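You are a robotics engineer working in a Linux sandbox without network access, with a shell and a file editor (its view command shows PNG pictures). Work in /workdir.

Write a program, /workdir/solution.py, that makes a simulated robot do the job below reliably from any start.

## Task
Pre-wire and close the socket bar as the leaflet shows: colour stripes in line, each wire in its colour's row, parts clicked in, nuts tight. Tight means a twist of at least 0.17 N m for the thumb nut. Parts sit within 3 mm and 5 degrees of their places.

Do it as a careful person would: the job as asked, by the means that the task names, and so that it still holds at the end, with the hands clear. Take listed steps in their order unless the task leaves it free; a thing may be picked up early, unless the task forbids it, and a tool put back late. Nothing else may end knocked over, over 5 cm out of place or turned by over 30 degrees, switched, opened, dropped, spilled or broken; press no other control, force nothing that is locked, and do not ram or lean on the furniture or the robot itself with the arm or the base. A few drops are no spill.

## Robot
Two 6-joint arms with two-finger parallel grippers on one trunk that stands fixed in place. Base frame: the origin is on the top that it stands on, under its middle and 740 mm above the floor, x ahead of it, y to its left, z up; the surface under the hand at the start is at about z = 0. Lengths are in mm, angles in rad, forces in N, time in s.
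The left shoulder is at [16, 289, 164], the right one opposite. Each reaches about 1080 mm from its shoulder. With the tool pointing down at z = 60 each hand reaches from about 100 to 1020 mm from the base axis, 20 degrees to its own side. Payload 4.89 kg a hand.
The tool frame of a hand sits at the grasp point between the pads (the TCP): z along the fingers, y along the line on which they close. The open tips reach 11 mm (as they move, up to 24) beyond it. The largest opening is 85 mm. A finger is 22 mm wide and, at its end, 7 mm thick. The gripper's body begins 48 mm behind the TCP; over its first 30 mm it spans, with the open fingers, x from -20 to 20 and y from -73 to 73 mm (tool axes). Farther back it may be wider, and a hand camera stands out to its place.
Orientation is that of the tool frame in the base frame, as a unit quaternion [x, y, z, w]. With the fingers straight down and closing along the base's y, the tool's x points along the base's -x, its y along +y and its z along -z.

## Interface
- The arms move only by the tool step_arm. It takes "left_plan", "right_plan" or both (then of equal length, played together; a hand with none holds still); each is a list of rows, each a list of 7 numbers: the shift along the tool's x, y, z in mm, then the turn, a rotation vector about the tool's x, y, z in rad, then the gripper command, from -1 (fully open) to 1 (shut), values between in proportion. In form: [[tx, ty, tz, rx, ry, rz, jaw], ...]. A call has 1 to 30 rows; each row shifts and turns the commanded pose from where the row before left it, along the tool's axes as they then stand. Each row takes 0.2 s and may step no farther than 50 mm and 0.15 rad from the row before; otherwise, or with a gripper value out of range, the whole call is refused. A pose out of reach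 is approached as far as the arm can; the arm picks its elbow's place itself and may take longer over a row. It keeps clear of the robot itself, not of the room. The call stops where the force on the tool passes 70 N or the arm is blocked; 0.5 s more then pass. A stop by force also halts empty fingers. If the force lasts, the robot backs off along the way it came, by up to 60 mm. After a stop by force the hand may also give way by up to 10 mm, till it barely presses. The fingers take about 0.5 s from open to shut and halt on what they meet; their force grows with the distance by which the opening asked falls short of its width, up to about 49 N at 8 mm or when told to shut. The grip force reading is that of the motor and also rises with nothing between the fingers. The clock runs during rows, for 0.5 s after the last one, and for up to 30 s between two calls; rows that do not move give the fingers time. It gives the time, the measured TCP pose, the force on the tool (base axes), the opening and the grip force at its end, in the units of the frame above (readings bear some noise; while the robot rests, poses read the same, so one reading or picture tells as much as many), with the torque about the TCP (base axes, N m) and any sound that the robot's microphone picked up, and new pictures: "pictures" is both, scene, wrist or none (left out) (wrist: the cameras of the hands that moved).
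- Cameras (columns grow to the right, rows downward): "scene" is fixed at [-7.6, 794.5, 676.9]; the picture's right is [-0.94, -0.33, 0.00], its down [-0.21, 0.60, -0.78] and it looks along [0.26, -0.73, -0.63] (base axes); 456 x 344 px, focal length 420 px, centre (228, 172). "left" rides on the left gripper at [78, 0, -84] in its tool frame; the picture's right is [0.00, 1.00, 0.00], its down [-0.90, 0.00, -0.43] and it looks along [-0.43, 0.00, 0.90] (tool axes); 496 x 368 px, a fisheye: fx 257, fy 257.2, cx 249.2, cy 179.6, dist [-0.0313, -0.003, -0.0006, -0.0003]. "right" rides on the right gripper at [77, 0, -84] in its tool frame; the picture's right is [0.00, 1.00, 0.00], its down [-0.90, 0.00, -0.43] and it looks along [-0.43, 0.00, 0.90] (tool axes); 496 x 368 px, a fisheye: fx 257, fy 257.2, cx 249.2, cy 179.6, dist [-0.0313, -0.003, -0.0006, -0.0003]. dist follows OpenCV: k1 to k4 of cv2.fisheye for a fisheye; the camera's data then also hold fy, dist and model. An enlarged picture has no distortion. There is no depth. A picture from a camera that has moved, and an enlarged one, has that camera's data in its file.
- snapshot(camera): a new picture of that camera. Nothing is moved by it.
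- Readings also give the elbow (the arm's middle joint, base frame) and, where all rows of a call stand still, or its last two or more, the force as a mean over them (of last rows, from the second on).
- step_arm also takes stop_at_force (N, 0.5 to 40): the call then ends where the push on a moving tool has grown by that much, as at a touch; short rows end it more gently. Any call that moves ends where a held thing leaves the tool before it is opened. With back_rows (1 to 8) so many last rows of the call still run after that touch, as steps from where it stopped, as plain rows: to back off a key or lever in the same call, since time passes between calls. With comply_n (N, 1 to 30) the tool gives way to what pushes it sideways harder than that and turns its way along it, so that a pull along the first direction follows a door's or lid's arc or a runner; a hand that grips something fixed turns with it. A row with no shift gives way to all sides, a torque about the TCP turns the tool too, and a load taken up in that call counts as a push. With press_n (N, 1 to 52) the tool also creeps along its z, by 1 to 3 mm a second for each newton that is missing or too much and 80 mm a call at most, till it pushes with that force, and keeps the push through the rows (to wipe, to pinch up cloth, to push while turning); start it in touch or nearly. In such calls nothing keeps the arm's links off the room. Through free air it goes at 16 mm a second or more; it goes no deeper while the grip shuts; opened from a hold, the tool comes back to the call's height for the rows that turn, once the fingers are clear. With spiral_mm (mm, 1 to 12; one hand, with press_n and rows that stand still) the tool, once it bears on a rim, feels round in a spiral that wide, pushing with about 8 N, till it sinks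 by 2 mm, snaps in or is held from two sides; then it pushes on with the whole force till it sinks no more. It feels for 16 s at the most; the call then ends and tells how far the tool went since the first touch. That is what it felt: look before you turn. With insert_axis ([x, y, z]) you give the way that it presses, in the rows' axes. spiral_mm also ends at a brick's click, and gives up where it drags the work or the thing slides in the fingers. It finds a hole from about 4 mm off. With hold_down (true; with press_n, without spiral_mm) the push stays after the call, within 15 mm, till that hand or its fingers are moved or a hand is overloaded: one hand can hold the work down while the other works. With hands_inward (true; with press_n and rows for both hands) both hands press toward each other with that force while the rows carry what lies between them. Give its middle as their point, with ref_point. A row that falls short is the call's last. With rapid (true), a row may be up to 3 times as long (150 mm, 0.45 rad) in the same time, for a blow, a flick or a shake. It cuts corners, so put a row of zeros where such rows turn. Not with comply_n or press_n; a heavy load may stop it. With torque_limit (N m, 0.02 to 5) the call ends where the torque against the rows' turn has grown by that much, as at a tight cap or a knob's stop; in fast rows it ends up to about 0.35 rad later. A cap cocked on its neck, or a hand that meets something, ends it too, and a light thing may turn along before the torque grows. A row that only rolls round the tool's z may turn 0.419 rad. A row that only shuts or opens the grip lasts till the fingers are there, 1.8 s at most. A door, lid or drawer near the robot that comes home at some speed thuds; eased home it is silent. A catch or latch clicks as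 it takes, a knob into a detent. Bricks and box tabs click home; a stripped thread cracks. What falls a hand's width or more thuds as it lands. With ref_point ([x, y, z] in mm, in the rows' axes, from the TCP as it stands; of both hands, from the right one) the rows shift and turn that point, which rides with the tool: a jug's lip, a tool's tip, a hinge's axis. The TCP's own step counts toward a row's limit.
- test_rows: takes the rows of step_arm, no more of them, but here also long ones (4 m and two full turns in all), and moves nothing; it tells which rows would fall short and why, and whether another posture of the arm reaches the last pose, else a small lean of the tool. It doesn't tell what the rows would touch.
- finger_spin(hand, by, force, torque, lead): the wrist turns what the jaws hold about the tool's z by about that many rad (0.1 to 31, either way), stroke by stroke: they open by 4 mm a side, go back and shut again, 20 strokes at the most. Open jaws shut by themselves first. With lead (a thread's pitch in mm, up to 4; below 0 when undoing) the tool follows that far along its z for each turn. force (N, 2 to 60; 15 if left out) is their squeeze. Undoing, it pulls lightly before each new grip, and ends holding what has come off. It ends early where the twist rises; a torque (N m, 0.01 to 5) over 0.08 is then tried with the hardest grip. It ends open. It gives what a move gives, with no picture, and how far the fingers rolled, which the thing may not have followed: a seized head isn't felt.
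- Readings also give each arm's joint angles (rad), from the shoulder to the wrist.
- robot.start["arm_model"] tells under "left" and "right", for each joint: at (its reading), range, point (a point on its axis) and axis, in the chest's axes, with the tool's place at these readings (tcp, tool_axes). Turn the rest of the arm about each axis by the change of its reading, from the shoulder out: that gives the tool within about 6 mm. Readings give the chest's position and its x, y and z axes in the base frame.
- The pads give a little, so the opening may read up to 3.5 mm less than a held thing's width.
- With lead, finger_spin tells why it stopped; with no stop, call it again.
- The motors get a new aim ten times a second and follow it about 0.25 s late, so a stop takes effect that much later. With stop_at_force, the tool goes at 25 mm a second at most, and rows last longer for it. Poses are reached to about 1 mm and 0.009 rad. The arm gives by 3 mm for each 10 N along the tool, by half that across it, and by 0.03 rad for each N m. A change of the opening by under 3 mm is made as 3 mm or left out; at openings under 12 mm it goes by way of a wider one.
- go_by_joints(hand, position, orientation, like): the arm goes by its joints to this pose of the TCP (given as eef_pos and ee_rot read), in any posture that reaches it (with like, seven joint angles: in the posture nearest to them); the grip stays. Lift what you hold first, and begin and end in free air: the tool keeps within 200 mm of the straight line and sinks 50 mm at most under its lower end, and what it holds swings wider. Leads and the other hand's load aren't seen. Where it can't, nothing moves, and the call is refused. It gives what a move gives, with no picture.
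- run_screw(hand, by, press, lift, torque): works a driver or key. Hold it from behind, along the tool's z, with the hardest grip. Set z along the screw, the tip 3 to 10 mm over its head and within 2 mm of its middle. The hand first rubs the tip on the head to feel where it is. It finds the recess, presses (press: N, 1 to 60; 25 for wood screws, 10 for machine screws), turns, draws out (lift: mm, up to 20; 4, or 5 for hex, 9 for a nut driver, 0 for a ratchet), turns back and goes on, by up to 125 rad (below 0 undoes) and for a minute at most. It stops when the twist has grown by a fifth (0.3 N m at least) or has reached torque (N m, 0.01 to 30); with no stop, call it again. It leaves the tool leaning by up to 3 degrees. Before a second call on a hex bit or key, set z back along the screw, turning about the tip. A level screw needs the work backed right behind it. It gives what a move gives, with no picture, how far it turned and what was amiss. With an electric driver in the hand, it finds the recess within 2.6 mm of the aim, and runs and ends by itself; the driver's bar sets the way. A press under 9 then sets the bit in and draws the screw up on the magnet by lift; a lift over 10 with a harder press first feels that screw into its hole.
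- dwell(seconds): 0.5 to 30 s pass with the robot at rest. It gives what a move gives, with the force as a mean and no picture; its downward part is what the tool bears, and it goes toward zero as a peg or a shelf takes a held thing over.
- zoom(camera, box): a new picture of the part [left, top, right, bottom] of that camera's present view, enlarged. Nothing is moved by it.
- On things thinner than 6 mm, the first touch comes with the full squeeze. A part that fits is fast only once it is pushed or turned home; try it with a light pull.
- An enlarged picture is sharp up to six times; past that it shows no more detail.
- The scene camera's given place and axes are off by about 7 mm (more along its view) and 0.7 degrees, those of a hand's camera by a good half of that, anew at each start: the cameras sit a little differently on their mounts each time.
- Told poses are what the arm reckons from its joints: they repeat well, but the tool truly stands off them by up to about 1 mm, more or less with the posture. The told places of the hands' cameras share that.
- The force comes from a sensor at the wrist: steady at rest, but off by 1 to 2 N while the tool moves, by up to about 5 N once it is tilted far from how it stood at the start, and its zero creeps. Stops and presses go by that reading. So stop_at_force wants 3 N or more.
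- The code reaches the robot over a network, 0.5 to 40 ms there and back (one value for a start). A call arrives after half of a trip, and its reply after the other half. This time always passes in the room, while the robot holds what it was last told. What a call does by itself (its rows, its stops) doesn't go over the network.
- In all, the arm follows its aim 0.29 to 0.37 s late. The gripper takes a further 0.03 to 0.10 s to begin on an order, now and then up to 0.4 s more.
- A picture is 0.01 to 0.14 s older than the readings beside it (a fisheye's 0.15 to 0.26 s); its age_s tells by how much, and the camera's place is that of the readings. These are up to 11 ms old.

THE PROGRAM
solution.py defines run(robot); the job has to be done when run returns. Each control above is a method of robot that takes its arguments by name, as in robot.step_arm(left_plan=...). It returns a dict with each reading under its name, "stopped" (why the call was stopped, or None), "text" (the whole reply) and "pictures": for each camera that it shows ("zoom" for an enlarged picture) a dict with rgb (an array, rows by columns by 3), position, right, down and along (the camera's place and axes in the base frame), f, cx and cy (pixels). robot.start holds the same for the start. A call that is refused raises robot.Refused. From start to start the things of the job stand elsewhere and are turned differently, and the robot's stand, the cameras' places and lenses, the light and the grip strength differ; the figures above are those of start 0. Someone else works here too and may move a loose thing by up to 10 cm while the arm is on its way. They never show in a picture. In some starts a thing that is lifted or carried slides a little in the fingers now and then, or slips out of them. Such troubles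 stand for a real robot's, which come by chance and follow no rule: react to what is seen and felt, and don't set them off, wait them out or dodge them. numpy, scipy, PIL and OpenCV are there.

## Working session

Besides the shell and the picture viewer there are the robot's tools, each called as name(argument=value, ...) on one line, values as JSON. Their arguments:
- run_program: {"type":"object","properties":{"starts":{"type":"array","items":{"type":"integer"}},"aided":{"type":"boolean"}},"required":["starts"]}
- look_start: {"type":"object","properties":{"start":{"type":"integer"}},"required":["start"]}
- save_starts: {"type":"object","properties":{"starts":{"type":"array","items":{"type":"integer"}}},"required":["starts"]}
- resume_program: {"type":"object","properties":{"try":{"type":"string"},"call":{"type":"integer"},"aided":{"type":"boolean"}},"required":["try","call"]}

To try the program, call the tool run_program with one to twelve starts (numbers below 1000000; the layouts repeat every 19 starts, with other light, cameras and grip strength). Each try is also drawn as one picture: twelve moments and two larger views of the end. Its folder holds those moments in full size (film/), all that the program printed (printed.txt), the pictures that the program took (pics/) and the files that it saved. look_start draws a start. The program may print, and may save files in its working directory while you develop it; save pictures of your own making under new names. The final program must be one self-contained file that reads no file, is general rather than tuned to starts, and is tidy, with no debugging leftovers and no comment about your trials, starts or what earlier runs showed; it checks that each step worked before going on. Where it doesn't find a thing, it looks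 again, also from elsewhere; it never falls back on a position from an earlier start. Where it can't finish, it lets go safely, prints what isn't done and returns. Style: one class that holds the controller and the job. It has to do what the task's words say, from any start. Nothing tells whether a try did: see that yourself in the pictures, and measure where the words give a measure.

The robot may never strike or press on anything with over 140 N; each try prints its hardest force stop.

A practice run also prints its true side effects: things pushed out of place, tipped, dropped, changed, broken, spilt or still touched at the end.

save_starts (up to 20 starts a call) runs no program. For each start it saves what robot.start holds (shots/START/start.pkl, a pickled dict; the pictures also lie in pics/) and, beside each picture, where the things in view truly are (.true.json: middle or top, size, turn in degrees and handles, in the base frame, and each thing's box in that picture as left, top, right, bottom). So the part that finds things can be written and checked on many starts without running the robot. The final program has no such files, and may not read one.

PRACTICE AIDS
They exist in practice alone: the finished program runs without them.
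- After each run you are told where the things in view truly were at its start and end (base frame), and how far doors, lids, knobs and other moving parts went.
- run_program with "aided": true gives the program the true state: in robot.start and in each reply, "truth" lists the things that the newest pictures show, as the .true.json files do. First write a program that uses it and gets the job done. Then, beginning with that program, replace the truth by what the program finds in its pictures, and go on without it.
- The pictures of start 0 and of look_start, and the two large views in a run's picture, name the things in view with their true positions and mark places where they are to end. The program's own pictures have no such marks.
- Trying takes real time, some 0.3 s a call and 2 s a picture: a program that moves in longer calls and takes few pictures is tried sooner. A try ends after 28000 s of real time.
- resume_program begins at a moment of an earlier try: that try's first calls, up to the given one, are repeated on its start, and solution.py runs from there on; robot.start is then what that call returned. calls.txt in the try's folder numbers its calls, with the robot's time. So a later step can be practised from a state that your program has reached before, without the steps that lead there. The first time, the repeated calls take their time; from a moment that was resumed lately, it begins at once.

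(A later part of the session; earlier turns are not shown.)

```bash
cd /workdir && sed -n 520,960p solution.py
```

```text
        parts += [line((s * HOLE_X, 0, CORE_LENGTH + 1.5), (s * HOLE_X, 0, bend), WIRE_RADIUS),
                  circle(s * HOLE_X, 0, CORE_LENGTH, WIRE_RADIUS, 20)]
        parts += [np.c_[s * (straight + BEND_RADIUS * sin), zero, bend + BEND_RADIUS * cos,
                        s * cos, zero, -sin, zero + r] for r in (WIRE_RADIUS, -WIRE_RADIUS)]
    return np.vstack(parts)


def link_kind(colour):
    outline = link_outline()
    legs = np.array([box((x - 1.1, x + 1.1), 1.1, (CORE_LENGTH, 16)) for x in (HOLE_X, -HOLE_X)])
    options = (grips((0, 0, 24), 3.3, ALONG, (7.7,), (3.5, -3.5)) +
               grips((0, 0, 20), 27.3, ACROSS, (7, 3.7), (0, 4, -4), cost=5) +
               shallow_grips(22.5, 27.3, ACROSS, (38, 45, 52)) + shallow_grips(18, 27.3, ACROSS, (0,)))
    options += [replace(grip, tool=shift(x) @ grip.tool, firm=False)
                for grip in shallow_grips(13, 3.3, ACROSS, (0,)) for x in (HOLE_X, -HOLE_X)]
    return Kind(f"{colour} link", colour, box(13.65, WIRE_RADIUS, (0, 30.35)), outline[outline[:, 6] > 0][::2, :3],
                Shape(outline, legs, colour), options, ((0, 0, 18), 24), surround=32, hover=35, entry=14, home=4,
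                pushes=(20, 27), turns=2, slack=(3, 3, 0.5, 0.1, 0.005, 0.03),
                rests=((np.pi / 2, 0, 0), (-np.pi / 2, 0, 0)))


def tail_kind(colour):
    outline = np.vstack([line((0, 0, CORE_LENGTH + 1.5), (0, 0, 64), WIRE_RADIUS),
                         circle(0, 0, CORE_LENGTH, WIRE_RADIUS, 30)])
    shape = Shape(outline, np.array([box(1.1, 1.1, (CORE_LENGTH, 16))]), colour)
    options = (grips((0, 0, 60), 3.3, np.arange(8) * np.pi / 4, (15,), (0, 5, -5)) +
               grips((0, 0, 60), 3.3, ACROSS, (6,), np.arange(-8, 9, 2), cost=8) +
               shallow_grips(58, 3.3, ALONG, (38, 45, 52)) + shallow_grips(40, 3.3, ALONG, (0,)))
    hull = np.outer(np.r_[10, 10, 10:66:4, 66, 66], (0, 0, 1))
    return Kind(f"{colour} tail", colour, box(WIRE_RADIUS, WIRE_RADIUS, (0, 75)), hull, shape, options,
                ((0, 0, 35), 32), surround=32, hover=35, entry=14, home=4, pushes=(20, 27), turns=8,
                slack=(3, 3, 0.5, 0.1, 0.1, 0), rests=((0, np.pi / 2, 0),))


def module_kind(name, shade):
    outline = np.vstack([rectangle(0, y, 0, 15, 7) for y in ROWS.values()] +
                        [circle(x, y, 0, 3.05) for y in ROWS.values() for x in (HOLE_X, -HOLE_X)])
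    options = grips((0, 0, -9), 45, ALONG + ACROSS, (2.5, 0))
    for yaw in ALONG + ACROSS:
        options += grips((16 * np.cos(yaw), 16 * np.sin(yaw), -9), 45, (yaw, yaw + np.pi), (2.5,), cost=4, firm=False)
    sides = tuple(np.pi / 2 * np.array([(0, 0, 0), (1, 0, 0), (-1, 0, 0), (0, 1, 0), (0, -1, 0), (0, 2, 0)]))
    shape = Shape(outline, np.array([box(22, 22, (-26, -0.5))]))
    return Kind(name, shade, box(22.5, 22.5, (-26, 0)), corners([box(22, 22, (-25.5, -0.5))]), shape,
                options, ((0, 0, 0), 34), surround=65, hover=45, entry=14, home=10.7, rests=sides)


def cover_kind():
    outline = np.vstack([rectangle(TAILS_X, 0, -0.7, 13.6, 43.5), rectangle(LABEL_X, 0, 0, 70, 30, gap=2),
                         rectangle(0, 0, -1, 272, 58, corner=6, gap=2.5)] +
                        [circle(x, 0, 0, 4.3, 24) for x in STUDS_X])
    options = (grips((22, 0, -15), 58, (np.pi,), (9,)) + grips((22, 0, -15), 58, (0,), (9,), cost=6) +
               grips((0, 0, -15), 58, ALONG, (9,), (60, -60), firm=False))
    return Kind("back cover", "white", box(136, 29, (-41, 0)), corners([box(134, 27, (-40, -1))]), Shape(outline),
                options, ((70, 0, 0), 80), surround=130, hover=95, entry=90, home=4, pushes=())


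def bush_kind():
    outline = np.vstack([rounded(-1.3, 19, 49.6, 4.4), rounded(-9, 19, 49.6, 4.4), rounded(-12.6, 13, 43, 1.5),
                         rounded(-1.3, 5.9, 35.5, 2.95), rounded(-12.4, 5.9, 35.5, 2.95)])
    shape = Shape(outline, np.array([box(9.4, 22.5, (-8.8, -1.5)), box(7.3, 24.7, (-8.8, -1.5)),
                                     box(6.2, 21, (-12.2, -9))]))
    options = grips((0, 0, -5), 19, ACROSS, (3.5, 0)) + grips((0, 0, -5), 50, ALONG, (3.5, 0, -1.5), cost=2)
    hull = corners([box(9.3, 21, (-9, -1.3)), box(5.5, 24.6, (-9, -1.3)), box(6, 20, (-12.7, -0.3))])
    return Kind("cable bush", "black", box(9.5, 25.1, (-13, 0)), hull, shape, options, ((0, 0, -4), 36),
                surround=38, hover=52, entry=45, home=4, pushes=(), turns=2, slack=(20, 20, 2, 0.1, 0.1, 0.5),
                rests=((0, 0, 0), (0, np.pi / 2, 0), (0, -np.pi / 2, 0), (0, np.pi, 0)))


def nut_kind():
    outline = np.vstack([circle(0, 0, -0.5, 12.2, 60), circle(0, 0, -11, 12.2, 60), circle(0, 0, -15, 7, 36),
                         circle(0, 0, -0.3, 3.25, 30), circle(0, 0, -15, 3.25, 20),
                         line((0, 0, -10), (0, 0, -1), 12.2), line((0, 0, -14.5), (0, 0, -11.5), 7, 0.5)])
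    body = np.array([box(radius * np.cos(a), radius * np.sin(a), heights) for a in np.linspace(0.2, 1.37, 5)
                     for radius, heights in ((11.8, (-10.8, -0.7)), (6.6, (-14.8, -11)))])
    options = grips((0, 0, -5.5), 24.8, np.arange(8) * np.pi / 4, (6, 2, -1.3))
    return Kind("thumb nut", "black", box(12.4, 12.4, (-15, 0)), ring(12, (-10.8, -0.3)), Shape(outline, body),
                options, ((0, 0, -6), 24), surround=22, hover=42, entry=20, home=10, pushes=(), turns=8,
                slack=(5, 5, 2, 0.1, 0.1, 0), rests=((0, 0, 0), (0, np.pi / 2, 0), (0, np.pi, 0)))


ALONG, ACROSS = (0.0, np.pi), (np.pi / 2, -np.pi / 2)
ROLLS = (0, 0.12, -0.12, 0.24, -0.24)
MODULES = SWITCH, SOCKET = module_kind("switch module", "black"), module_kind("socket module", "white")
LINKS = {colour: link_kind(colour) for colour in ROWS}
TAILS = {colour: tail_kind(colour) for colour in ROWS}
COVER, BUSH, NUT = cover_kind(), bush_kind(), nut_kind()

PATCHES = Shape(np.vstack([rectangle(PATCH_X, y, 0, 14, 9) for y in ROWS.values()]))
PLATE = Shape(np.vstack([PATCHES.outline, rectangle(0, 0, 0, 271.4, 57.2, 4, 3),
                         rectangle(0, 0, 0, 191.2, 46.2, 3, 3)]))
TAIL_ENDS = Shape(np.vstack([part for y in ROWS.values() for part in (
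    line((TAILS_X, y, 47), (TAILS_X, y, 69), WIRE_RADIUS), line((TAILS_X, y, 73), (TAILS_X, y, 79), CORE_RADIUS))]))
STUDS = Shape(np.vstack([part for x in STUDS_X for part in (
    line((x, 0, 43), (x, 0, STUD_HEIGHT - 2), 3.0, 0.5), circle(x, 0, STUD_HEIGHT, 2.0, 24))]))

# The work board and what stands behind it, in the bar's frame.
TABLE = box(900, 900, (-100, -PLATE_TOP))
MAT = box(380, (-195, 105), (-PLATE_TOP, MAT_TOP))
JIG = box(150, 41.5, (MAT_TOP, -3))
RACK = box((-365, -176), (-42, 83), (MAT_TOP, RACK_TOP))
FRAME = box(136, 29, (MAT_TOP, 0))
LEAFLET = (pose((20, LEAFLET_Y, -PLATE_TOP), (0.464, 0, 0)), box(240, (-80, 0), (0, 296)))
FIXTURES = [(np.eye(4), each) for each in (TABLE, MAT, JIG, RACK, FRAME)] + [LEAFLET]
FIXTURES += [(shift(x), box(3, 3, (0, STUD_HEIGHT))) for x in STUDS_X]

# The leaflet's steps. A link is held best flat between the pads, which takes free rows beside its
# seat, so the middle row comes last.
STEPS = [(SWITCH if x == WINDOWS_X[0] else SOCKET, shift(x, 0, MODULE_TOP)) for x in WINDOWS_X]
STEPS += [(LINKS[colour], shift(x, ROWS[colour], MODULE_TOP - HOLE_DEPTH))
          for colour, x in product(("red", "blue", "green"), LINKS_X)]
STEPS += [(TAILS[colour], shift(TAILS_X, y, MODULE_TOP - HOLE_DEPTH)) for colour, y in ROWS.items()]
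STEPS += [(COVER, shift(z=COVER_TOP)), (BUSH, shift(TAILS_X, 0, BUSH_TOP))]
STEPS += [(NUT, shift(x, 0, NUT_TOP)) for x in STUDS_X]


class Obstacles:
    """Boxes, each with its pose, that the gripper has to keep clear of."""

    def __init__(self, solids):
        self.inverses = np.array([inv(frame) for frame, _ in solids])
        self.boxes = np.array([each for _, each in solids])
        self.points = np.vstack([transform(frame, edge_points(each)) for frame, each in solids])

    def gap(self, tool, boxes):
        points = transform(tool, corners(boxes))
        points = points @ self.inverses[:, :3, :3].transpose(0, 2, 1) + self.inverses[:, None, :3, 3]
        near = self.points[norm(self.points - tool[:3, 3], axis=1) < 170]
        return min(least_gap(self.boxes, points), least_gap(boxes, transform(inv(tool), near)))


# ---------------------------------------------------------------- telling parts in a picture

def floor_at(bar, point):
    """The point of the table, mat, jig or rack that lies under a point."""
    x, y, _ = transform(inv(bar), point)
    tops = [each[1, 2] for each in (MAT, JIG, RACK) if np.all((each[0, :2] < (x, y)) & ((x, y) < each[1, :2]))]
    return transform(bar, (x, y, max(tops, default=-PLATE_TOP)))


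def tones(image):
    """Brightness, greenness and warmth, each against that of the mat."""
    values = np.log(cv2.blur(image, (3, 3)) + 8) @ np.array([[1, 1, 1], [-1.5, 3, -1.5], [3, 0, -3]]).T / 3
    mat = values[(values[..., 1] > 0.1) & (values[..., 2] < -0.1)]
    return np.moveaxis(values - (np.median(mat, 0) if len(mat) > 200 else (4.6, 0.17, -0.33)), -1, 0)


def spots(view, plane, radius, masks, smallest, largest):
    """Middle, direction and area of the whole patches on a plane that masks picks by their tones."""
    cell = max(0.4, pixel_size(view, plane[:3, 3]))
    image, grid = rectify(view, plane, (radius, radius), cell)
    disc = cv2.getStructuringElement(cv2.MORPH_ELLIPSE, (int(7 / cell) | 1,) * 2)
    unseen = np.pad(image[1:-1, 1:-1, 0] == 0, 1, constant_values=True).astype(np.uint8)
    for mask in masks(*tones(image)):
        mask = cv2.morphologyEx(binary_fill_holes(mask & ~unseen).astype(np.uint8), cv2.MORPH_OPEN, disc)
        for cells in blobs(mask | cv2.dilate(unseen, disc), grid, smallest, largest):
            points = transform(plane, cells)
            x, y = np.linalg.eigh(np.cov(points[:, :2].T))[1][:, 1]
            yield points.mean(0), np.arctan2(y, x), len(cells) * cell ** 2


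def find_stripes(view, plane, radius, cell):
    """Poses on a plane of every red, green and blue triple of stripes or patches; glare makes them pale."""
    def strength(pixels, colour):
        return colour_strength(pixels, colour) * (1 + 1.7 * overexposed(pixels.max(-1)))

    image, grid = rectify(view, plane, (radius, radius), cell)
    reds, blues = ([cells.mean(0) for cells in blobs(strength(image, colour) > 0.9, grid, 30, 260)]
                   for colour in ("red", "blue"))
    found = []
    for red, blue in product(reds, blues):
        middle, across = (red + blue) / 2, red - blue
        between = sample(view["rgb"], project(view, transform(plane, [[middle]])))
        if 22 < norm(across) < 38 and strength(between, "green").item() > 0.5:
            found.append(plane @ upright(middle, np.arctan2(-across[0], across[1])))
    return found


def find_plate(view, point, radius):
    """Pose of the frame's plate, whose patches are sought around a point, or None."""
    fits = [fit([view], PLATE, patches @ shift(-PATCH_X), LEVEL, (4.0, 2.0, 1.0))
            for patches in find_stripes(view, shift(*point), radius, 0.8)]
    return max([(None, 0.55), *fits], key=lambda result: result[1])[0]


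def refine(views, kind, guess, reach=3.0, level=False):
    """Pose and share of a part that lies near guess; it is set level if it is nearly so."""
    finest = max(0.6, pixel_size(views[0], guess[:3, 3]))
    reaches, focus = np.geomspace(reach, finest, 4), shift(*kind.focus[0])
    if tilt_of(guess) > 0.2:
        return fit(views, kind.shape, guess, (2, 2, 2, 0.1, 0.1, 0.1 * (kind.turns < 8)), reaches, focus)
    if kind.is_wire:
        return fit(views, kind.shape, guess, kind.slack, reaches)
    if not level:
        guess, share = fit(views, kind.shape, guess, kind.slack, reaches, focus)
        if tilt_of(guess) > 0.08:
            return guess, share
    guess = upright((guess @ focus)[:3, 3], yaw_of(guess)) @ inv(focus)
    return fit(views, kind.shape, guess, (*kind.slack[:3], 0, 0, kind.slack[5]), reaches[0 if level else 2:], focus)


def beside(guess, radius):
    """A pose, and six more in a ring around it."""
    return [guess] + [shift(radius * np.cos(a), radius * np.sin(a)) @ guess for a in np.arange(6) * np.pi / 3]


def leaning(guess, angle):
    """A pose, and six more that lean away from it."""
    return [guess] + [guess @ pose(rotvec=angle * each) for each in circle(0, 0, 0, 1, 6)[:, 3:6]]


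def best_fit(attempt, guesses, enough=0.82):
    """The best pose and share that attempt gives for the guesses, of which the first is the likeliest."""
    best = attempt(guesses[0])
    bound = best[1] + 0.08
    for guess in guesses[1:]:
        if best[1] < enough:
            result = attempt(guess)
            if result[1] > max(bound, best[1]):
                best = result
    return best


def find_modules(view, ground, radius):
    for guess in find_stripes(view, ground @ shift(z=24), radius, 0.7):
        body = transform(guess, [[(x, y, 0) for x in (-19, 0, 19) for y in (-7.5, 7.5)]])
        bright = tones(view["rgb"].astype(np.float32))[0].astype(np.float32)
        yield Part(SWITCH if np.median(sample(bright, project(view, body))) < 0.2 else SOCKET, guess)


def find_cover(view, ground, radius):
    """The cover is told by its white label on a grey body, and its direction by the dark slot."""
    def white(bright, _, warm):
        return [(bright > level) & (warm < 0.45) for level in (0.5, 0.6, 0.7)]

    def tone(guess, xs):
        points = transform(guess, [[(x, y, 0) for x in xs for y in (-13, -8, 8, 13)]])
        return np.median(sample(toned, project(view, points)), 1)[0]

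    toned = np.dstack(tones(view["rgb"].astype(np.float32))).astype(np.float32)
    for middle, yaw, _ in spots(view, ground @ shift(z=COVER_TOP), radius, white, 1500, 2700):
        for guess in (upright(middle, yaw + turn) @ shift(-LABEL_X) for turn in ALONG):
            near, far, slot = tone(guess, (35, 60, 105)), tone(guess, (-70, -90)), tone(guess, (TAILS_X,))
            grey = min(near[0], far[0]) > 0.2 and max(near[1], far[1]) < -0.06 and np.abs(near - far).max() < 0.3
            if grey and slot[0] < near[0] - 0.4 and in_sight(view, transform(guess, [(TAILS_X + 10, 0, 0)])).all():
                found, share = fit([view], COVER.shape, guess, LEVEL, (4.0, 2.0, 1.0), shift(LABEL_X))
                if share > 0.5:
                    yield Part(COVER, found)


def find_black_parts(view, ground, radius):
    def black(bright, green, warm):
        return [(bright < -0.1) & (green < -0.075) & (warm < 0.55)]

    for middle, yaw, area in spots(view, ground @ shift(z=9), radius, black, 180, 1700):
        kind = NUT if area < 800 else BUSH
        yield Part(kind, kind.resting(middle - (0, 0, 9), yaw + np.pi / 2, kind.rests[0]))


def wire_tint(view, colour):
    """How much each pixel stands out from its surroundings in a wire's colour."""
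    cell = pixel_size(view, view["point"])
    tint = np.clip(colour_strength(cv2.GaussianBlur(view["rgb"], (0, 0), max(0.8, 0.45 / cell)), colour), 0, 2)
    return np.minimum(cv2.morphologyEx(tint, cv2.MORPH_TOPHAT, np.ones((int(9 / cell) | 1,) * 2, np.uint8)), 1.2)


def find_standing_wires(views, bar):
    """The wires that stand in the rack."""
    xs, ys = (np.arange(*span) for span in RACK.T[:2])
    feet = np.stack(np.meshgrid(xs, ys, [RACK_TOP - CORE_LENGTH]), -1)[:, :, 0]
    link = [(x, 0, LINK_HEIGHT) for x in (-7, -2, 2, 7)] + [(x, 0, z) for x in (-HOLE_X, HOLE_X) for z in (14, 21)]
    tail = [(0, 0, z) for z in range(13, 65, 7)]
    leans = list(product(np.linspace(-0.07, 0.07, 5), np.linspace(-0.07, 0.07, 5), [0]))
    found = []
    for colour in ROWS:
        tints = [wire_tint(view, colour) for view in views]
        for kind, spine, turns, count, least in ((LINKS[colour], link, leans[2::5], 3, 0.42),
                                                 (TAILS[colour], tail, leans, 1, 0.2)):
            scores = np.array([np.min([
                np.median([sample(tint, project(view, transform(bar, feet + point)))
                           for point in transform(pose(rotvec=lean), spine)], 0)
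                for view, tint in zip(views, tints)], 0) for lean in turns])
            for _ in range(count):
                for part in found:
                    scores[:, norm(transform(bar, feet) - part.pose[:3, 3], axis=2) < 28] = 0
                lean, row, column = np.unravel_index(scores.argmax(), scores.shape)
                if scores.max() > least:
                    guess = bar @ pose(feet[row, column], turns[lean])
                    found.append(Part(kind, refine(views, kind, guess, 2.0)[0]))
    return found


def find_lean(views, kind, place):
    """Pose of a wire whose tips are at a place, from which it may lean."""
    leans = np.array(list(product(np.linspace(-0.15, 0.15, 61), np.linspace(-0.15, 0.15, 61), [0])))
    points, scores = transform(place, kind.hull + kind.hull[:, 2:] * leans[:, None]), 0
    for view in views:
        tints = sample(wire_tint(view, kind.shade), project(view, points))
        scores += tints[:, in_sight(view, transform(place, kind.hull))].sum(1)
    x, y, _ = leans[scores >= 0.8 * scores.max()].mean(0)
    return place @ pose(rotvec=(-y, x, 0))


# ---------------------------------------------------------------- parts that may lie in any way

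def shade_masks(view, shade):
    """The pixels that surely have a part's shade, and those that may have it in poor light."""
    if shade in ROWS:
        return [wire_tint(view, shade) > level for level in (0.7, 0.5)]
    bright, green, warm = tones(view["rgb"].astype(np.float32))
    grey = (green < -0.075) & (warm < 0.55)
    if shade == "black":
        masks = grey & (bright < -0.05), grey & (bright < 0.2) | (bright < -0.7)
    else:
        masks = grey & (bright > 0.55) & (warm < 0.41), grey & (bright > -0.4)
    return [binary_fill_holes(mask) for mask in masks]


def find_strays(view, kind, alike, others):
    """The pixels of each patch that may be a part, the nearest to the view's aim first.

    What the solids alike cover is left out. A patch is given with and without what the others cover.
    """
    fingers = [(tool, each) for tool, boxes in view["solids"][:1] for each in boxes]
    free = shade_masks(view, kind.shade)[0] & ~covered_by(view, alike + fingers)
    cell, pixels = pixel_size(view, view["point"]), np.dstack(np.indices(free.shape)[::-1])
    disc = cv2.getStructuringElement(cv2.MORPH_ELLIPSE, (int(7 / cell) | 1,) * 2)
    face, found = np.prod(np.sort(np.ptp(kind.extent, axis=0))[1:]) / cell ** 2, []
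    for handicap, mask in ((0, free & ~covered_by(view, others)), (10, free)):
        mask = cv2.morphologyEx(mask.astype(np.uint8), cv2.MORPH_CLOSE if kind.is_wire else cv2.MORPH_OPEN, disc)
        found += [(cell * norm(patch.mean(0) - project(view, view["point"])) + handicap, patch)
                  for patch in blobs(mask, pixels, (0.06 if kind.is_wire else 0.2) * face, 2.5 * face)]
    return [patch for _, patch in sorted(found, key=lambda each: each[0])]


def misfit_of(views, kind, alike=(), others=()):
    """A function that tells for stacks of hull points how far they lie off a part's shade in the
    views, and how far the nearest stray patch juts out beyond them. The shade counts for less where
    a solid alike accounts for it, and its lack where another one may hide the part."""
    def away(mask):
        return cv2.distanceTransform((~mask).astype(np.uint8), cv2.DIST_L2, 5)

    directions, fields = circle(0, 0, 0, 1)[:, :2].T, []
    for view in views:
        mask, cell = shade_masks(view, kind.shade)[1], pixel_size(view, view["point"])
        field = np.minimum(cell * away(mask & ~covered_by(view, alike)), cell * away(mask) + 0.8)
        field = np.minimum(field, np.where(covered_by(view, others), 2.5, 99)).astype(np.float32)
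        spans = [(patch @ directions).max(0) for patch in find_strays(view, kind, list(alike), others)]
        fields.append((view, cell, np.log1p(field) - np.float32(np.log(100)), spans[0] if spans else -np.inf))

    def misfit(points):
        off = jutting = 0
        for view, cell, field, span in fields:
            pixels = project(view, points)
            off += sample(field, pixels).mean(-1) + np.log(100)
            beyond = cell * (span - (pixels @ directions).max(-2)) - (2 if kind.is_wire else 0.7)
            jutting += np.log1p(np.maximum(beyond, 0)).mean(-1)
        return np.array([off, jutting]) / len(views)

    return misfit


def find_module_tops(views, kind, point):
    """Rough poses of the modules near a point whose stripes two views show at the same place."""
    pairs = []
    for ground in (shift(*point) @ shift(z=z) for z in range(-30, 12, 4)):
        seen = [[part.pose for part in find_modules(view, ground, 45) if part.kind is kind] for view in views]
        pairs += [(distance(a, b), a) for first, second in combinations(seen, 2) for a, b in product(first, second)]
    return [top for apart, top in sorted(pairs, key=lambda pair: pair[0]) if apart < 5]


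def search_pose(misfit, kind, centre):
    """The pose of a part near centre with the least misfit, climbed to from many turns."""
    random, middle = np.random.default_rng(0), kind.hull.mean(0)
    turns = Rotation.random(400, random_state=0).as_matrix()
    places, costs = np.tile(centre, (400, 1)), np.full(400, np.inf)
    for count, spread in enumerate(np.geomspace(10, 0.15, 240)):
        scale = spread * random.random((400, 1))
        spin = scale * random.normal(size=(400, 3)) / norm(kind.hull - middle, axis=1).max()
        new_turns = Rotation.from_rotvec(spin).as_matrix() @ turns
        new_places = places + scale * random.normal(size=(400, 3))
        new_costs = misfit((kind.hull - middle) @ new_turns.transpose(0, 2, 1) + new_places[:, None]).sum(0)
        better = new_costs < costs
        turns[better], places[better], costs[better] = new_turns[better], new_places[better], new_costs[better]
        if count % 40 == 39:
            kept = np.tile(costs.argsort()[:100], 4)
            turns, places, costs = turns[kept], places[kept], costs[kept]
    found = shift(*places[0])
    found[:3, :3] = turns[0]
    return found @ shift(*-middle), costs[0]


def settle_pose(views, kind, rough):
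    """Pose and share of a part whose hull lies at rough; its marks tell which way round it is."""
    middle = shift(*kind.hull.mean(0))
    turns = [(0, 0, 0)] if kind in LINKS.values() else [(0, 0, 0), (np.pi, 0, 0)]
    turns += [(0, np.pi, 0), (0, 0, np.pi)] if kind is COVER else []
    guesses = [rough @ middle @ pose(rotvec=turn) @ inv(middle) for turn in turns]
    if kind.turns == 8:
        guesses = [guess @ upright((0, 0, 0), np.arctan2(guess[2, 1], guess[2, 0])) for guess in guesses]
    if kind in MODULES:
        marked = [face for guess, view in product(guesses, views) if transform(inv(guess), view["pose"][:3, 3])[2] > 40
                  for face in find_stripes(view, guess, 30, 0.5)]
        if not marked:
            return min(guesses, key=lambda guess: max(transform(inv(guess), view["pose"][:3, 3])[2]
                                                      for view in views)), 0.0
        guesses = marked[:1]
    if kind in TAILS.values():
        guesses = [max(guesses, key=lambda guess: guess[2, 2])]
    found, share = max((refine(views, kind, guess) for guess in guesses), key=lambda result: result[1])
    if share > 0.75 or kind.is_wire:
        return found, share
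    nudges = np.random.default_rng(0).normal(size=(40, 2, 3)) * [[4], [0.2]]
    return best_fit(lambda guess: refine(views, kind, guess),
                    [found] + [guess @ pose(*nudge) for nudge, guess in product(nudges, guesses)], 0.75)


# ---------------------------------------------------------------- the controller

class Failed(Exception):
    """The job can't be finished."""


class Retry(Exception):
    """A step went wrong in a way that a fresh look may mend."""


class SocketBarJob:
    """One hand works at a time. Loose parts are kept in the base frame, fitted ones in the bar's
    frame, as are the slots that wires have left in the rack, and the held one in the tool's; lost is
    the point at which a part went missing, latched the number of clicks heard less that of pops."""

    def __init__(self, robot):
        self.robot = robot
        self.state = robot.start
        self.aim = {hand: self.tool(hand) for hand in HANDS}
        self.opening = {hand: self.state[f"{hand}_opening"] for hand in HANDS}
        self.lens = {hand: dict(robot.start["pictures"][hand]) for hand in HANDS}
        self.picture_size = {h: np.array(self.lens[h].pop("rgb").shape[1::-1]) for h in HANDS}
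        self.told_mount = {h: inv(self.tool(h)) @ camera_pose(self.lens[h]) for h in HANDS}
        self.mount = dict(self.told_mount)
        self.base = {h: np.array(robot.start["arm_model"][h]["point"][0][:2]) for h in HANDS}
```

```bash
cd /workdir && sed -n 960,1380p solution.py
```

```text
        self.base = {h: np.array(robot.start["arm_model"][h]["point"][0][:2]) for h in HANDS}
        self.hand = self.bar = self.held = self.grip = self.lost = None
        self.loose, self.fitted, self.slots = [], [], []
        self.clicked, self.latched = False, 0

    # ------------------------------------------------------------ motion

    def tool(self, hand=None):
        hand = hand or self.hand
        turn = Rotation.from_quat(self.state[f"{hand}_ee_rot"]).as_rotvec()
        return pose(self.state[f"{hand}_eef_pos"], turn)

    def width(self):
        return self.state[f"{self.hand}_opening"]

    def force(self):
        return np.array(self.state[f"{self.hand}_ft_force"])

    def take_in(self, reply):
        """Keeps the readings of a reply and counts its sounds."""
        self.state, heard = reply, reply["text"].partition("heard")[2].partition("\n")[0]
        clicks = heard.count("snap") + heard.count("click")
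        self.clicked |= clicks > 0
        self.latched += clicks - heard.count("pop")

    def rows(self, path, step, turn):
        """Rows that lead the commanded pose straight through the poses of path."""
        jaw = float(np.clip(1 - self.opening[self.hand] / 42.5, -1, 1))
        poses = interpolate(self.aim[self.hand], path, step, turn)
        steps = [inv(here) @ there for here, there in zip(poses, poses[1:])]
        return [[*each[:3, 3].tolist(), *rotvec_of(each).tolist(), jaw] for each in steps]

    def move(self, *path, opening=None, step=45.0, turn=0.14, rest=0, **options):
        """Runs through path and returns why the arm was stopped, or None."""
        hand = self.hand
        if opening is not None:
            self.opening[hand] = opening
        path = path or (self.aim[hand],)
        rows = self.rows([*path] + [path[-1]] * rest, step, turn)
        for first in range(0, len(rows), 30):
            self.take_in(self.robot.step_arm(**{f"{hand}_plan": rows[first:first + 30]}, **options))
            stopped = self.state["stopped"] or ("out of reach" if "out of reach" in self.state["text"] else None)
            if stopped:
                break
        pressed = "press_n" in options
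        if not (stopped or pressed) and distance(self.tool(), path[-1]) > 8 + norm(self.force()) / 2:
            stopped = "out of reach"
        self.aim[hand] = self.tool() if stopped == "out of reach" else self.reckon_aim(path[-1], pressed, rest)
        if self.held:
            self.check_hold(stopped)
        return stopped

    def check_hold(self, stopped):
        name = self.held.kind.name
        if "left the tool" in str(stopped) or self.width() < 1.2:
            self.lost, self.held = transform(self.tool(), self.held.middle), None
            raise Retry(f"the {name} slipped out of the fingers")
        if abs(self.width() - self.grip.width) > 4:
            self.grip = replace(self.grip, width=self.width())
            raise Retry(f"the {name} has turned in the fingers")

    def reckon_aim(self, goal, pressed, rested):
        """The commanded pose after a move. After a rest in free air it is drawn toward the measured
        one, so that the next move makes up for the arm's error at the tip of the tool or its load."""
        tool = self.tool()
        if "now the measured one" in self.state["text"]:
            return tool
        if pressed or self.state["stopped"]:
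            aim = pose(rotvec=-TURN_GIVE * np.array(self.state[f"{self.hand}_moment"])) @ tool if pressed else goal
            return shift(*(tool - aim)[:3, 3]) @ shift(z=-self.force()[2] / STIFFNESS) @ aim
        tip = shift(*(self.held.pose[:3, 3] if self.held else (0, 0, 20)))
        error, share = inv(goal @ tip) @ tool @ tip, 0.7 * bool(rested)
        return goal @ tip @ pose(share * error[:3, 3], share * rotvec_of(error)) @ inv(tip)

    def bearing(self, hand, position):
        """Direction in which the arm points with its tool at a position."""
        x, y = position[:2] - self.base[hand]
        return np.arctan2(y, x) - SIDE[hand] * np.arcsin(min(1, WRIST_OFFSET / np.hypot(x, y)))

    def twist(self, hand, tool):
        return abs(wrap(heading_of(tool) - self.bearing(hand, tool[:3, 3])))

    def forearm_end(self, hand, tool):
        wrist = transform(tool, (0, 0, -260))
        arm = upright(wrist, self.bearing(hand, wrist))
        outward, upward = 100 * unit((tool[:3, 2] @ arm[:3, :3])[::2])
        return transform(arm, (upward, -SIDE[hand] * WRIST_OFFSET, -outward))

    def spare_reach(self, hand, tool):
        """By how much, roughly, a tool pose lies within the arm's range, with the arm clear of the rest
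        of the robot, the work and the leaflet."""
        wrist, heel = transform(tool, [(0, 0, -260), (0, 0, -140)]) - (*self.base[hand], 0)
        rim = transform(tool, [(0, 0, -140), (100, 0, -100), (-50, 0, -100), (0, 73, -60), (0, -73, -60),
                               (0, 50, 0), (0, -50, 0), *product((11, -11), (28, -28), [20])])
        apart, forearm = norm(rim[:, :2] - self.base[OTHER[hand]], axis=1), self.forearm_end(hand, tool)
        spare = min(arm_length(wrist[2]) - norm(wrist[:2]), norm(heel[:2]) - 235, norm(wrist[:2]) - 225,
                    815 + 0.4 * wrist[0] - SIDE[hand] * wrist[1], 150 * (2.95 - self.twist(hand, tool)),
                    apart.min() - 100, apart[0] - 45 - 0.4 * heel[2], forearm[2] - 140)
        if self.bar is None:
            return spare
        return min(spare, least_gap(LEAFLET[1][None], transform(inv(self.bar @ LEAFLET[0]), [forearm])) - 70)

    def solids(self, but=None):
        if self.bar is None:
            return [(shift(z=PLATE_TOP), TABLE)]
        mounted = FIXTURES + [(part.pose, part.kind.extent) for part in self.fitted]
        return ([(self.bar @ frame, each) for frame, each in mounted] +
                [(part.pose, part.kind.extent) for part in self.loose if part is not but])

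    def lids(self):
        """The fitted parts that hide the wires, as solids."""
        return [(self.bar @ part.pose, part.kind.extent[None] - box(2, 2, 2))
                for part in self.fitted if part.kind in (COVER, BUSH)]

    def clearance(self, obstacles, tool):
        """The least gap that the gripper and its load would have at a tool pose."""
        gap = obstacles.gap(tool, gripper_boxes(max(self.opening[self.hand], self.width())))
        if self.held:
            gap = min(gap, obstacles.gap(tool @ self.held.pose, self.held.kind.extent[None]))
        return gap

    def kept_in_range(self, tool):
        """A tool pose, moved level as far as it takes to keep off both bases and within the arm's length."""
        for hand, back, least in ((OTHER[self.hand], 0, 215), (self.hand, 140, 245), (self.hand, 260, 235)):
            *out, z = transform(tool, (0, 0, -back)) - (*self.base[hand], 0)
            most = arm_length(z) - 15 if back == 260 else np.inf
            tool = shift(*(unit(np.array(out)) * np.clip(norm(out), least, most) - out)) @ tool
        return tool

    def route(self, start, goal, height):
        """Poses from start to goal by way of a height, round the arms' bases and within the wrist's turn."""
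        ends = []
        for end in (start, goal):
            x, y, z = self.kept_in_range(shift(z=max(0, height - end[2, 3])) @ end)[:3, 3]
            bearing, yaw = self.bearing(self.hand, np.array([x, y])), heading_of(end)
            lean = rotvec_of(inv(pointing_down((0, 0, 0), yaw)) @ end)
            ends.append(np.r_[x, y, z, bearing + wrap(yaw - bearing), lean])
        return [self.kept_in_range(pointing_down(values[:3], values[3]) @ pose(rotvec=values[4:]))
                for values in np.linspace(*ends, 7)] + [goal]

    def within_reach(self, *tools, hover=0.0):
        """Whether the arm can go to these poses, to each from so far above it."""
        path, here = [], self.aim[self.hand]
        for tool in tools:
            above = shift(z=hover) @ tool
            path += self.route(here, above, 140)[::2] + [above, shift(z=hover / 2) @ tool, tool]
            here = above
        plan = {f"{self.hand}_plan": self.rows(path, 400, 1.5)[:30]}
        return "fall short" not in self.robot.test_rows(**plan)["text"]

    def travel(self, goal, opening=None, exactly=True):
        """Goes to goal by the lowest route that is well clear of everything."""
        obstacles, start, lowest = Obstacles(self.solids()), self.aim[self.hand], 140
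        if opening is not None:
            self.opening[self.hand] = opening
        if self.held:
            load = transform(self.held.pose, corners([self.held.kind.extent]))
            lowest = CARRY_HEIGHT + max(24, load[:, 2].max())
        routes = []
        for height in np.arange(lowest, 330, 15):
            path = self.route(start, goal, height)
            gaps = [self.clearance(obstacles, tool) for tool in interpolate(start, path, 15, 0.2)
                    if min(distance(tool, start), distance(tool, goal)) > 20]
            routes.append((min([12, *gaps]) - 0.01 * height, path))
            if min([12, *gaps]) == 12:
                break
        path = max(routes, key=lambda route: route[0])[1]
        stopped = self.move(*path, step=30 if self.held else 45, rest=2)
        if stopped and (exactly or self.state["stopped"]):
            raise Retry("the arm was stopped on its way")

    def swing(self, bearing):
        """Folds the arm and turns it about its base."""
        hand = self.hand
        here = self.bearing(hand, self.aim[hand][:3, 3])
        folded = pointing_down((220, WRIST_OFFSET * SIDE[hand], 350))
        path = [upright((*self.base[hand], 0), b) @ folded for b in np.linspace(here, bearing, 6)]
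        self.move(*self.route(self.aim[hand], path[0], 200), *path[1:], opening=85)

    def take_over(self, hand):
        """Tucks the other arm away behind the bench and brings this one out."""
        if self.hand != hand:
            self.hand = OTHER[hand]
            self.swing(1.5 * SIDE[self.hand])
            self.hand = hand
            self.swing(-0.1 * SIDE[hand])

    def hand_for(self, point):
        """The hand that can best go round a point."""
        return min(HANDS, key=lambda hand: abs(norm(point[:2] - self.base[hand]) - 520) + 120 * (hand != self.hand))

    # ------------------------------------------------------------ pictures

    def zoom(self, point, radius):
        """An enlarged view of a ball around a point."""
        hand = self.hand
        lens = {**self.lens[hand], "pose": self.tool() @ self.mount[hand]}
        size = self.picture_size[hand]
        half = np.clip(radius / pixel_size(lens, point), 20, 170)
        middle = np.clip(project(lens, point), half, size - half)
        frame = [int(round(v)) for v in (*(middle - half), *(middle + half))]
        picture = self.robot.zoom(camera=hand, box=frame)["pictures"]["zoom"]
        tool = camera_pose(picture) @ inv(self.told_mount[hand])
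        fingers = gripper_boxes(self.width())[:9] + box(0.5, 0.5, 0.5)
        return {**picture, "hand": hand, "point": point, "tool": tool, "pose": tool @ self.mount[hand],
                "solids": [(tool, fingers), *self.lids()]}

    def face(self, point, span, yaw=None, pitch=0.1, above=0.2):
        """Sets the camera on a point span away, as nearly with that yaw and pitch as the arm can.

        The point then lies so far above the picture's middle, clear of the fingers.
        """
        yaw = self.bearing(self.hand, point) if yaw is None else yaw
        obstacles = Obstacles(self.solids())

        def viewpoint(turn, tip):
            tool = pointing_down((0, 0, 0), yaw + turn, pitch + tip)
            return shift(*(point - transform(tool @ self.mount[self.hand], (0, -above * span, span)))) @ tool

        def cost(option):
            tool = viewpoint(*option)
            hidden = any(hidden_by(*lid, (tool @ self.mount[self.hand])[:3, 3], [point]) for lid in self.lids())
            return (abs(option[0]) + 2 * abs(option[1]) + max(0, 10 - self.spare_reach(self.hand, tool)) +
                    max(0, 15 - self.clearance(obstacles, tool)) + 1.5 * hidden)

        options = sorted(product(np.arange(-12, 13) * 0.25, np.arange(-6, 5) * 0.1), key=cost)
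        tools = [viewpoint(*option) for option in options[:24:2]]
        self.travel(next(filter(self.within_reach, tools), tools[0]), exactly=False)


    # ------------------------------------------------------------ finding things

    def find_bar(self):
        for y in (100, -100, 300, -300):
            point = np.array([300, y, PLATE_TOP])
            self.face(point, 400)
            self.bar = find_plate(self.zoom(point, 220), point, 280)
            if self.bar is not None:
                return
        raise Failed("the frame was not found")

    def calibrate(self):
        """Finds the camera's true place on the hand, and the bar's, from views of the patches."""
        hand, sightings = self.hand, []
        middle = self.bar @ shift(PATCH_X)
        point, yaw = middle[:3, 3], yaw_of(middle)
        twist = self.bearing(hand, point) - yaw
        for turn, pitch, span, aside in sorted(CALIBRATION_VIEWS, key=lambda v: wrap(v[0] - twist)):
            target = transform(middle @ upright((0, 0, 0), turn), (0, aside, 0))
            self.face(target, span, yaw + turn, pitch, above=0)
            view = self.zoom(point, 45)
            for guess in find_stripes(view, middle, 45, 0.5):
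                plate, share = fit([view], PATCHES, guess @ shift(-PATCH_X), LEVEL)
                if share > 0.8:
                    sightings.append((view, find_edges(view, PATCHES.outline, plate, 0.5)))
        if len(sightings) < 5:
            raise Failed(f"the {hand} camera could not be calibrated")

        def unpack(values):
            return (self.told_mount[hand] @ pose(values[:3], values[3:6]),
                    middle @ upright(values[6:9], values[9]) @ shift(-PATCH_X))

        def misses(values):
            mount, bar = unpack(values)
            return np.concatenate([150 * values[3:6]] + [
                edges[2] * edge_errors({**view, "pose": view["tool"] @ mount}, PATCHES.outline, bar, edges)
                for view, edges in sightings])

        values = least_squares(misses, np.zeros(10), x_scale="jac").x
        result = least_squares(misses, values, loss="soft_l1", f_scale=0.5, x_scale="jac")
        self.mount[hand], self.bar = unpack(result.x)

    def on_bench(self, point):
        """Whether a point lies on the work board or near it, and not on the robot."""
        apart = min(norm(point[:2] - base) for base in (*self.base.values(), (0, 0)))
        return apart > 100 and least_gap(MAT[None], transform(inv(self.bar), [point])) < 210

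    def note(self, sightings):
        """Adds what wide views, each with its aim and radius, show to the known loose parts."""
        for finder, (view, point, radius) in product((find_cover, find_modules, find_black_parts), sightings):
            for part in finder(view, shift(*point[:2], self.bar[2, 3] + MAT_TOP), 1.25 * radius):
                ray = part.pose[:3, 3] - view["pose"][:3, 3]
                drop = min(0, floor_at(self.bar, part.middle)[2] - self.bar[2, 3] - MAT_TOP)
                part.pose = shift(*(ray * drop / ray[2])) @ part.pose
                known = [(frame, each[None]) for frame, each in self.solids()[4:]]
                free = room_at(part.middle, known) > 8 and self.on_bench(part.middle)
                if free and in_sight(view, part.middle[None], known).all():
                    self.loose.append(part)

    def survey_rack(self):
        """Finds the wires in the rack anew, from further sides if any are lacking."""
        point, wires = transform(self.bar, (*RACK.mean(0)[:2], 15)), []
        for angle, span in ((2.4, 300), (1.3, 270)):
            if len(wires) < sum(kind.is_wire for kind, _ in self.open_steps()):
                views = []
                for turn in (-angle, angle):
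                    self.face(point, span, yaw_of(self.bar) + turn, pitch=-0.35, above=0.1)
                    views.append(self.zoom(point, 115))
                wires = max(wires, find_standing_wires(views, self.bar), key=len)
        wires.sort(key=lambda part: distance(part.pose, self.bar))
        self.loose = wires + [part for part in self.loose if not part.racked]

    def survey(self):
        """Finds all loose parts anew that stand upright."""
        sightings, self.loose = [], []
        self.take_over("right")
        for x in SURVEY_X:
            point = transform(self.bar, (x, -45, 0))
            self.face(point, 410, pitch=0.2)
            sightings.append((self.zoom(point, 200), point, 200))
        self.survey_rack()
        self.note(sightings)
        self.loose.sort(key=lambda part: distance(part.pose, self.bar))

    def striped(self):
        """The poses of the known faces that bear stripes or patches."""
        return ([self.bar @ shift(PATCH_X)] + [part.pose for part in self.loose if part.kind in MODULES] +
                [self.bar @ part.pose for part in self.fitted if part.kind in MODULES])

    def is_new(self, top):
        return all(distance(top, known) > 22 for known in self.striped())

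    def known_solids(self, kind):
        """The known solids, a little enlarged, that have a kind's shade on them, and the others."""
        parts = self.loose + [Part(part.kind, self.bar @ part.pose) for part in self.fitted]
        alike = [(self.bar @ LEAFLET[0], LEAFLET[1])]
        alike += [(part.pose, part.kind.extent) for part in parts if part.kind.shade == kind.shade]
        if kind.is_wire:
            alike += [(frame @ shift(y=ROWS[kind.shade]), box(7, 3.5, 0)) for frame in self.striped()]
        elif kind.shade == "black" and not self.lids():
            alike.append((self.bar, FRAME))
        others = [] if kind.is_wire else self.solids()[2:]
        return [[(frame, each + box(2.5, 2.5, 2.5)) for frame, each in solids] for solids in (alike, others)]

    def views_around(self, point, radius):
        for turn in (-2.1, 0, 2.1):
            self.face(point, 175 + radius, self.bearing(self.hand, point) + turn, pitch=-0.25, above=0.1)
            yield self.zoom(point, radius)

    def examine(self, kind, point):
        """Measures a part that may lie in any way near a point, from three sides; None if there is none."""
        views = list(self.views_around(point, norm(np.ptp(kind.extent, axis=0)) / 2 + 25))
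        tops = list(filter(self.is_new, find_module_tops(views, kind, point))) if kind in MODULES else []
        if kind is COVER:
            tops = [part.pose for view in views for part in find_cover(view, shift(*floor_at(self.bar, point)), 250)]
        for top in tops[:3]:
            found, share = refine(views, kind, top, 5.0)
            if share > 0.8:
                return Part(kind, found, views)
        rough, misfit = search_pose(misfit_of(views, kind, *self.known_solids(kind)), kind, point)
        found, share = settle_pose(views, kind, rough)
        part = Part(kind, found, views)
        blank_side_up = kind in MODULES and room_at(part.middle, self.solids()) > 6
        return part if misfit < (0.85 if kind in (NUT, BUSH) else 0.55) and (share > 0.5 or blank_side_up) else None

    def look_around(self, kind, point, turn):
        """Adds a part of a kind to the loose ones if a wide view around a point leads to one."""
        self.take_over(self.hand_for(point))
        self.face(point, 340, self.bearing(self.hand, point) + turn, pitch=0.3, above=0.15)
        view, height = self.zoom(point, 150), point[2] + np.ptp(kind.extent, axis=0).min() / 2
        places = [part.middle for part in find_modules(view, shift(*point), 180)
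                  if part.kind is kind and self.is_new(part.pose)]
        places += [point_at(view, patch.mean(0), height) for patch in find_strays(view, kind, *self.known_solids(kind))]
        places = [place for i, place in enumerate(places)
                  if self.on_bench(place) and all(norm(place - other) > 25 for other in places[:i])]
        for place in places[:3]:
            part = self.examine(kind, place)
            if part:
                self.loose.append(part)
                return True
        return False

    def choose(self, kind):
        """The loose part of a kind that was met last. Looks for one that is lost, and all over the
        board if none is known."""
        def known():
            return [part for part in self.loose if part.kind is kind]

        lost, self.lost = self.lost, None
        if lost is not None:
            any(self.look_around(kind, floor_at(self.bar, lost), turn) for turn in (0, 2, -2))
        if not known():
            self.survey()
        for turn, y, x in product((0, 2), (-45, 120), SURVEY_X):
            if known():
                return known()[-1]
            self.look_around(kind, transform(self.bar, (x, y, MAT_TOP)), turn)
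        raise Failed(f"no {kind.name} is in sight")

    def close_up(self, kind, frame, spare=0.0):
        centre, radius = kind.focus
        return self.zoom(transform(frame, centre), radius + spare)

    def miss(self, part):
        """Gives up a part's place, so that it is looked for afresh."""
        if part.racked:
            self.survey_rack()
        self.loose = [each for each in self.loose if each.kind is not part.kind or distance(each.pose, part.pose) > 20]
        self.lost = part.middle
        raise Retry(f"the {part.kind.name} is not where it was")

    def inspect(self, part, heading):
        """Measures a loose part: if it stands upright, from beside the heading of its grip."""
        kind, point = part.kind, transform(part.pose, part.kind.focus[0])
        if heading is None:
            self.take_over(self.hand_for(point))
        likely = None
        if tilt_of(part.pose) < 0.2:
            yaw = self.bearing(self.hand, point)
            if heading is not None:
                yaw = heading - 1.3 * np.sign(wrap(heading - yaw))
            self.face(point, 215, yaw, pitch=0.0, above=0.1)
            views = [self.close_up(kind, part.pose, 5)]
            found, share = best_fit(lambda guess: refine(views, kind, guess, level=True), beside(part.pose, 4))
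            if share > (0.65 if part.racked else 0.8):
                part.pose, part.views = found, views
                return
            likely = Part(kind, found, views) if share > 0.65 else None
        self.loose.remove(part)
        examined = None if part.racked else self.examine(kind, part.middle) or likely
        self.loose.append(part)
```

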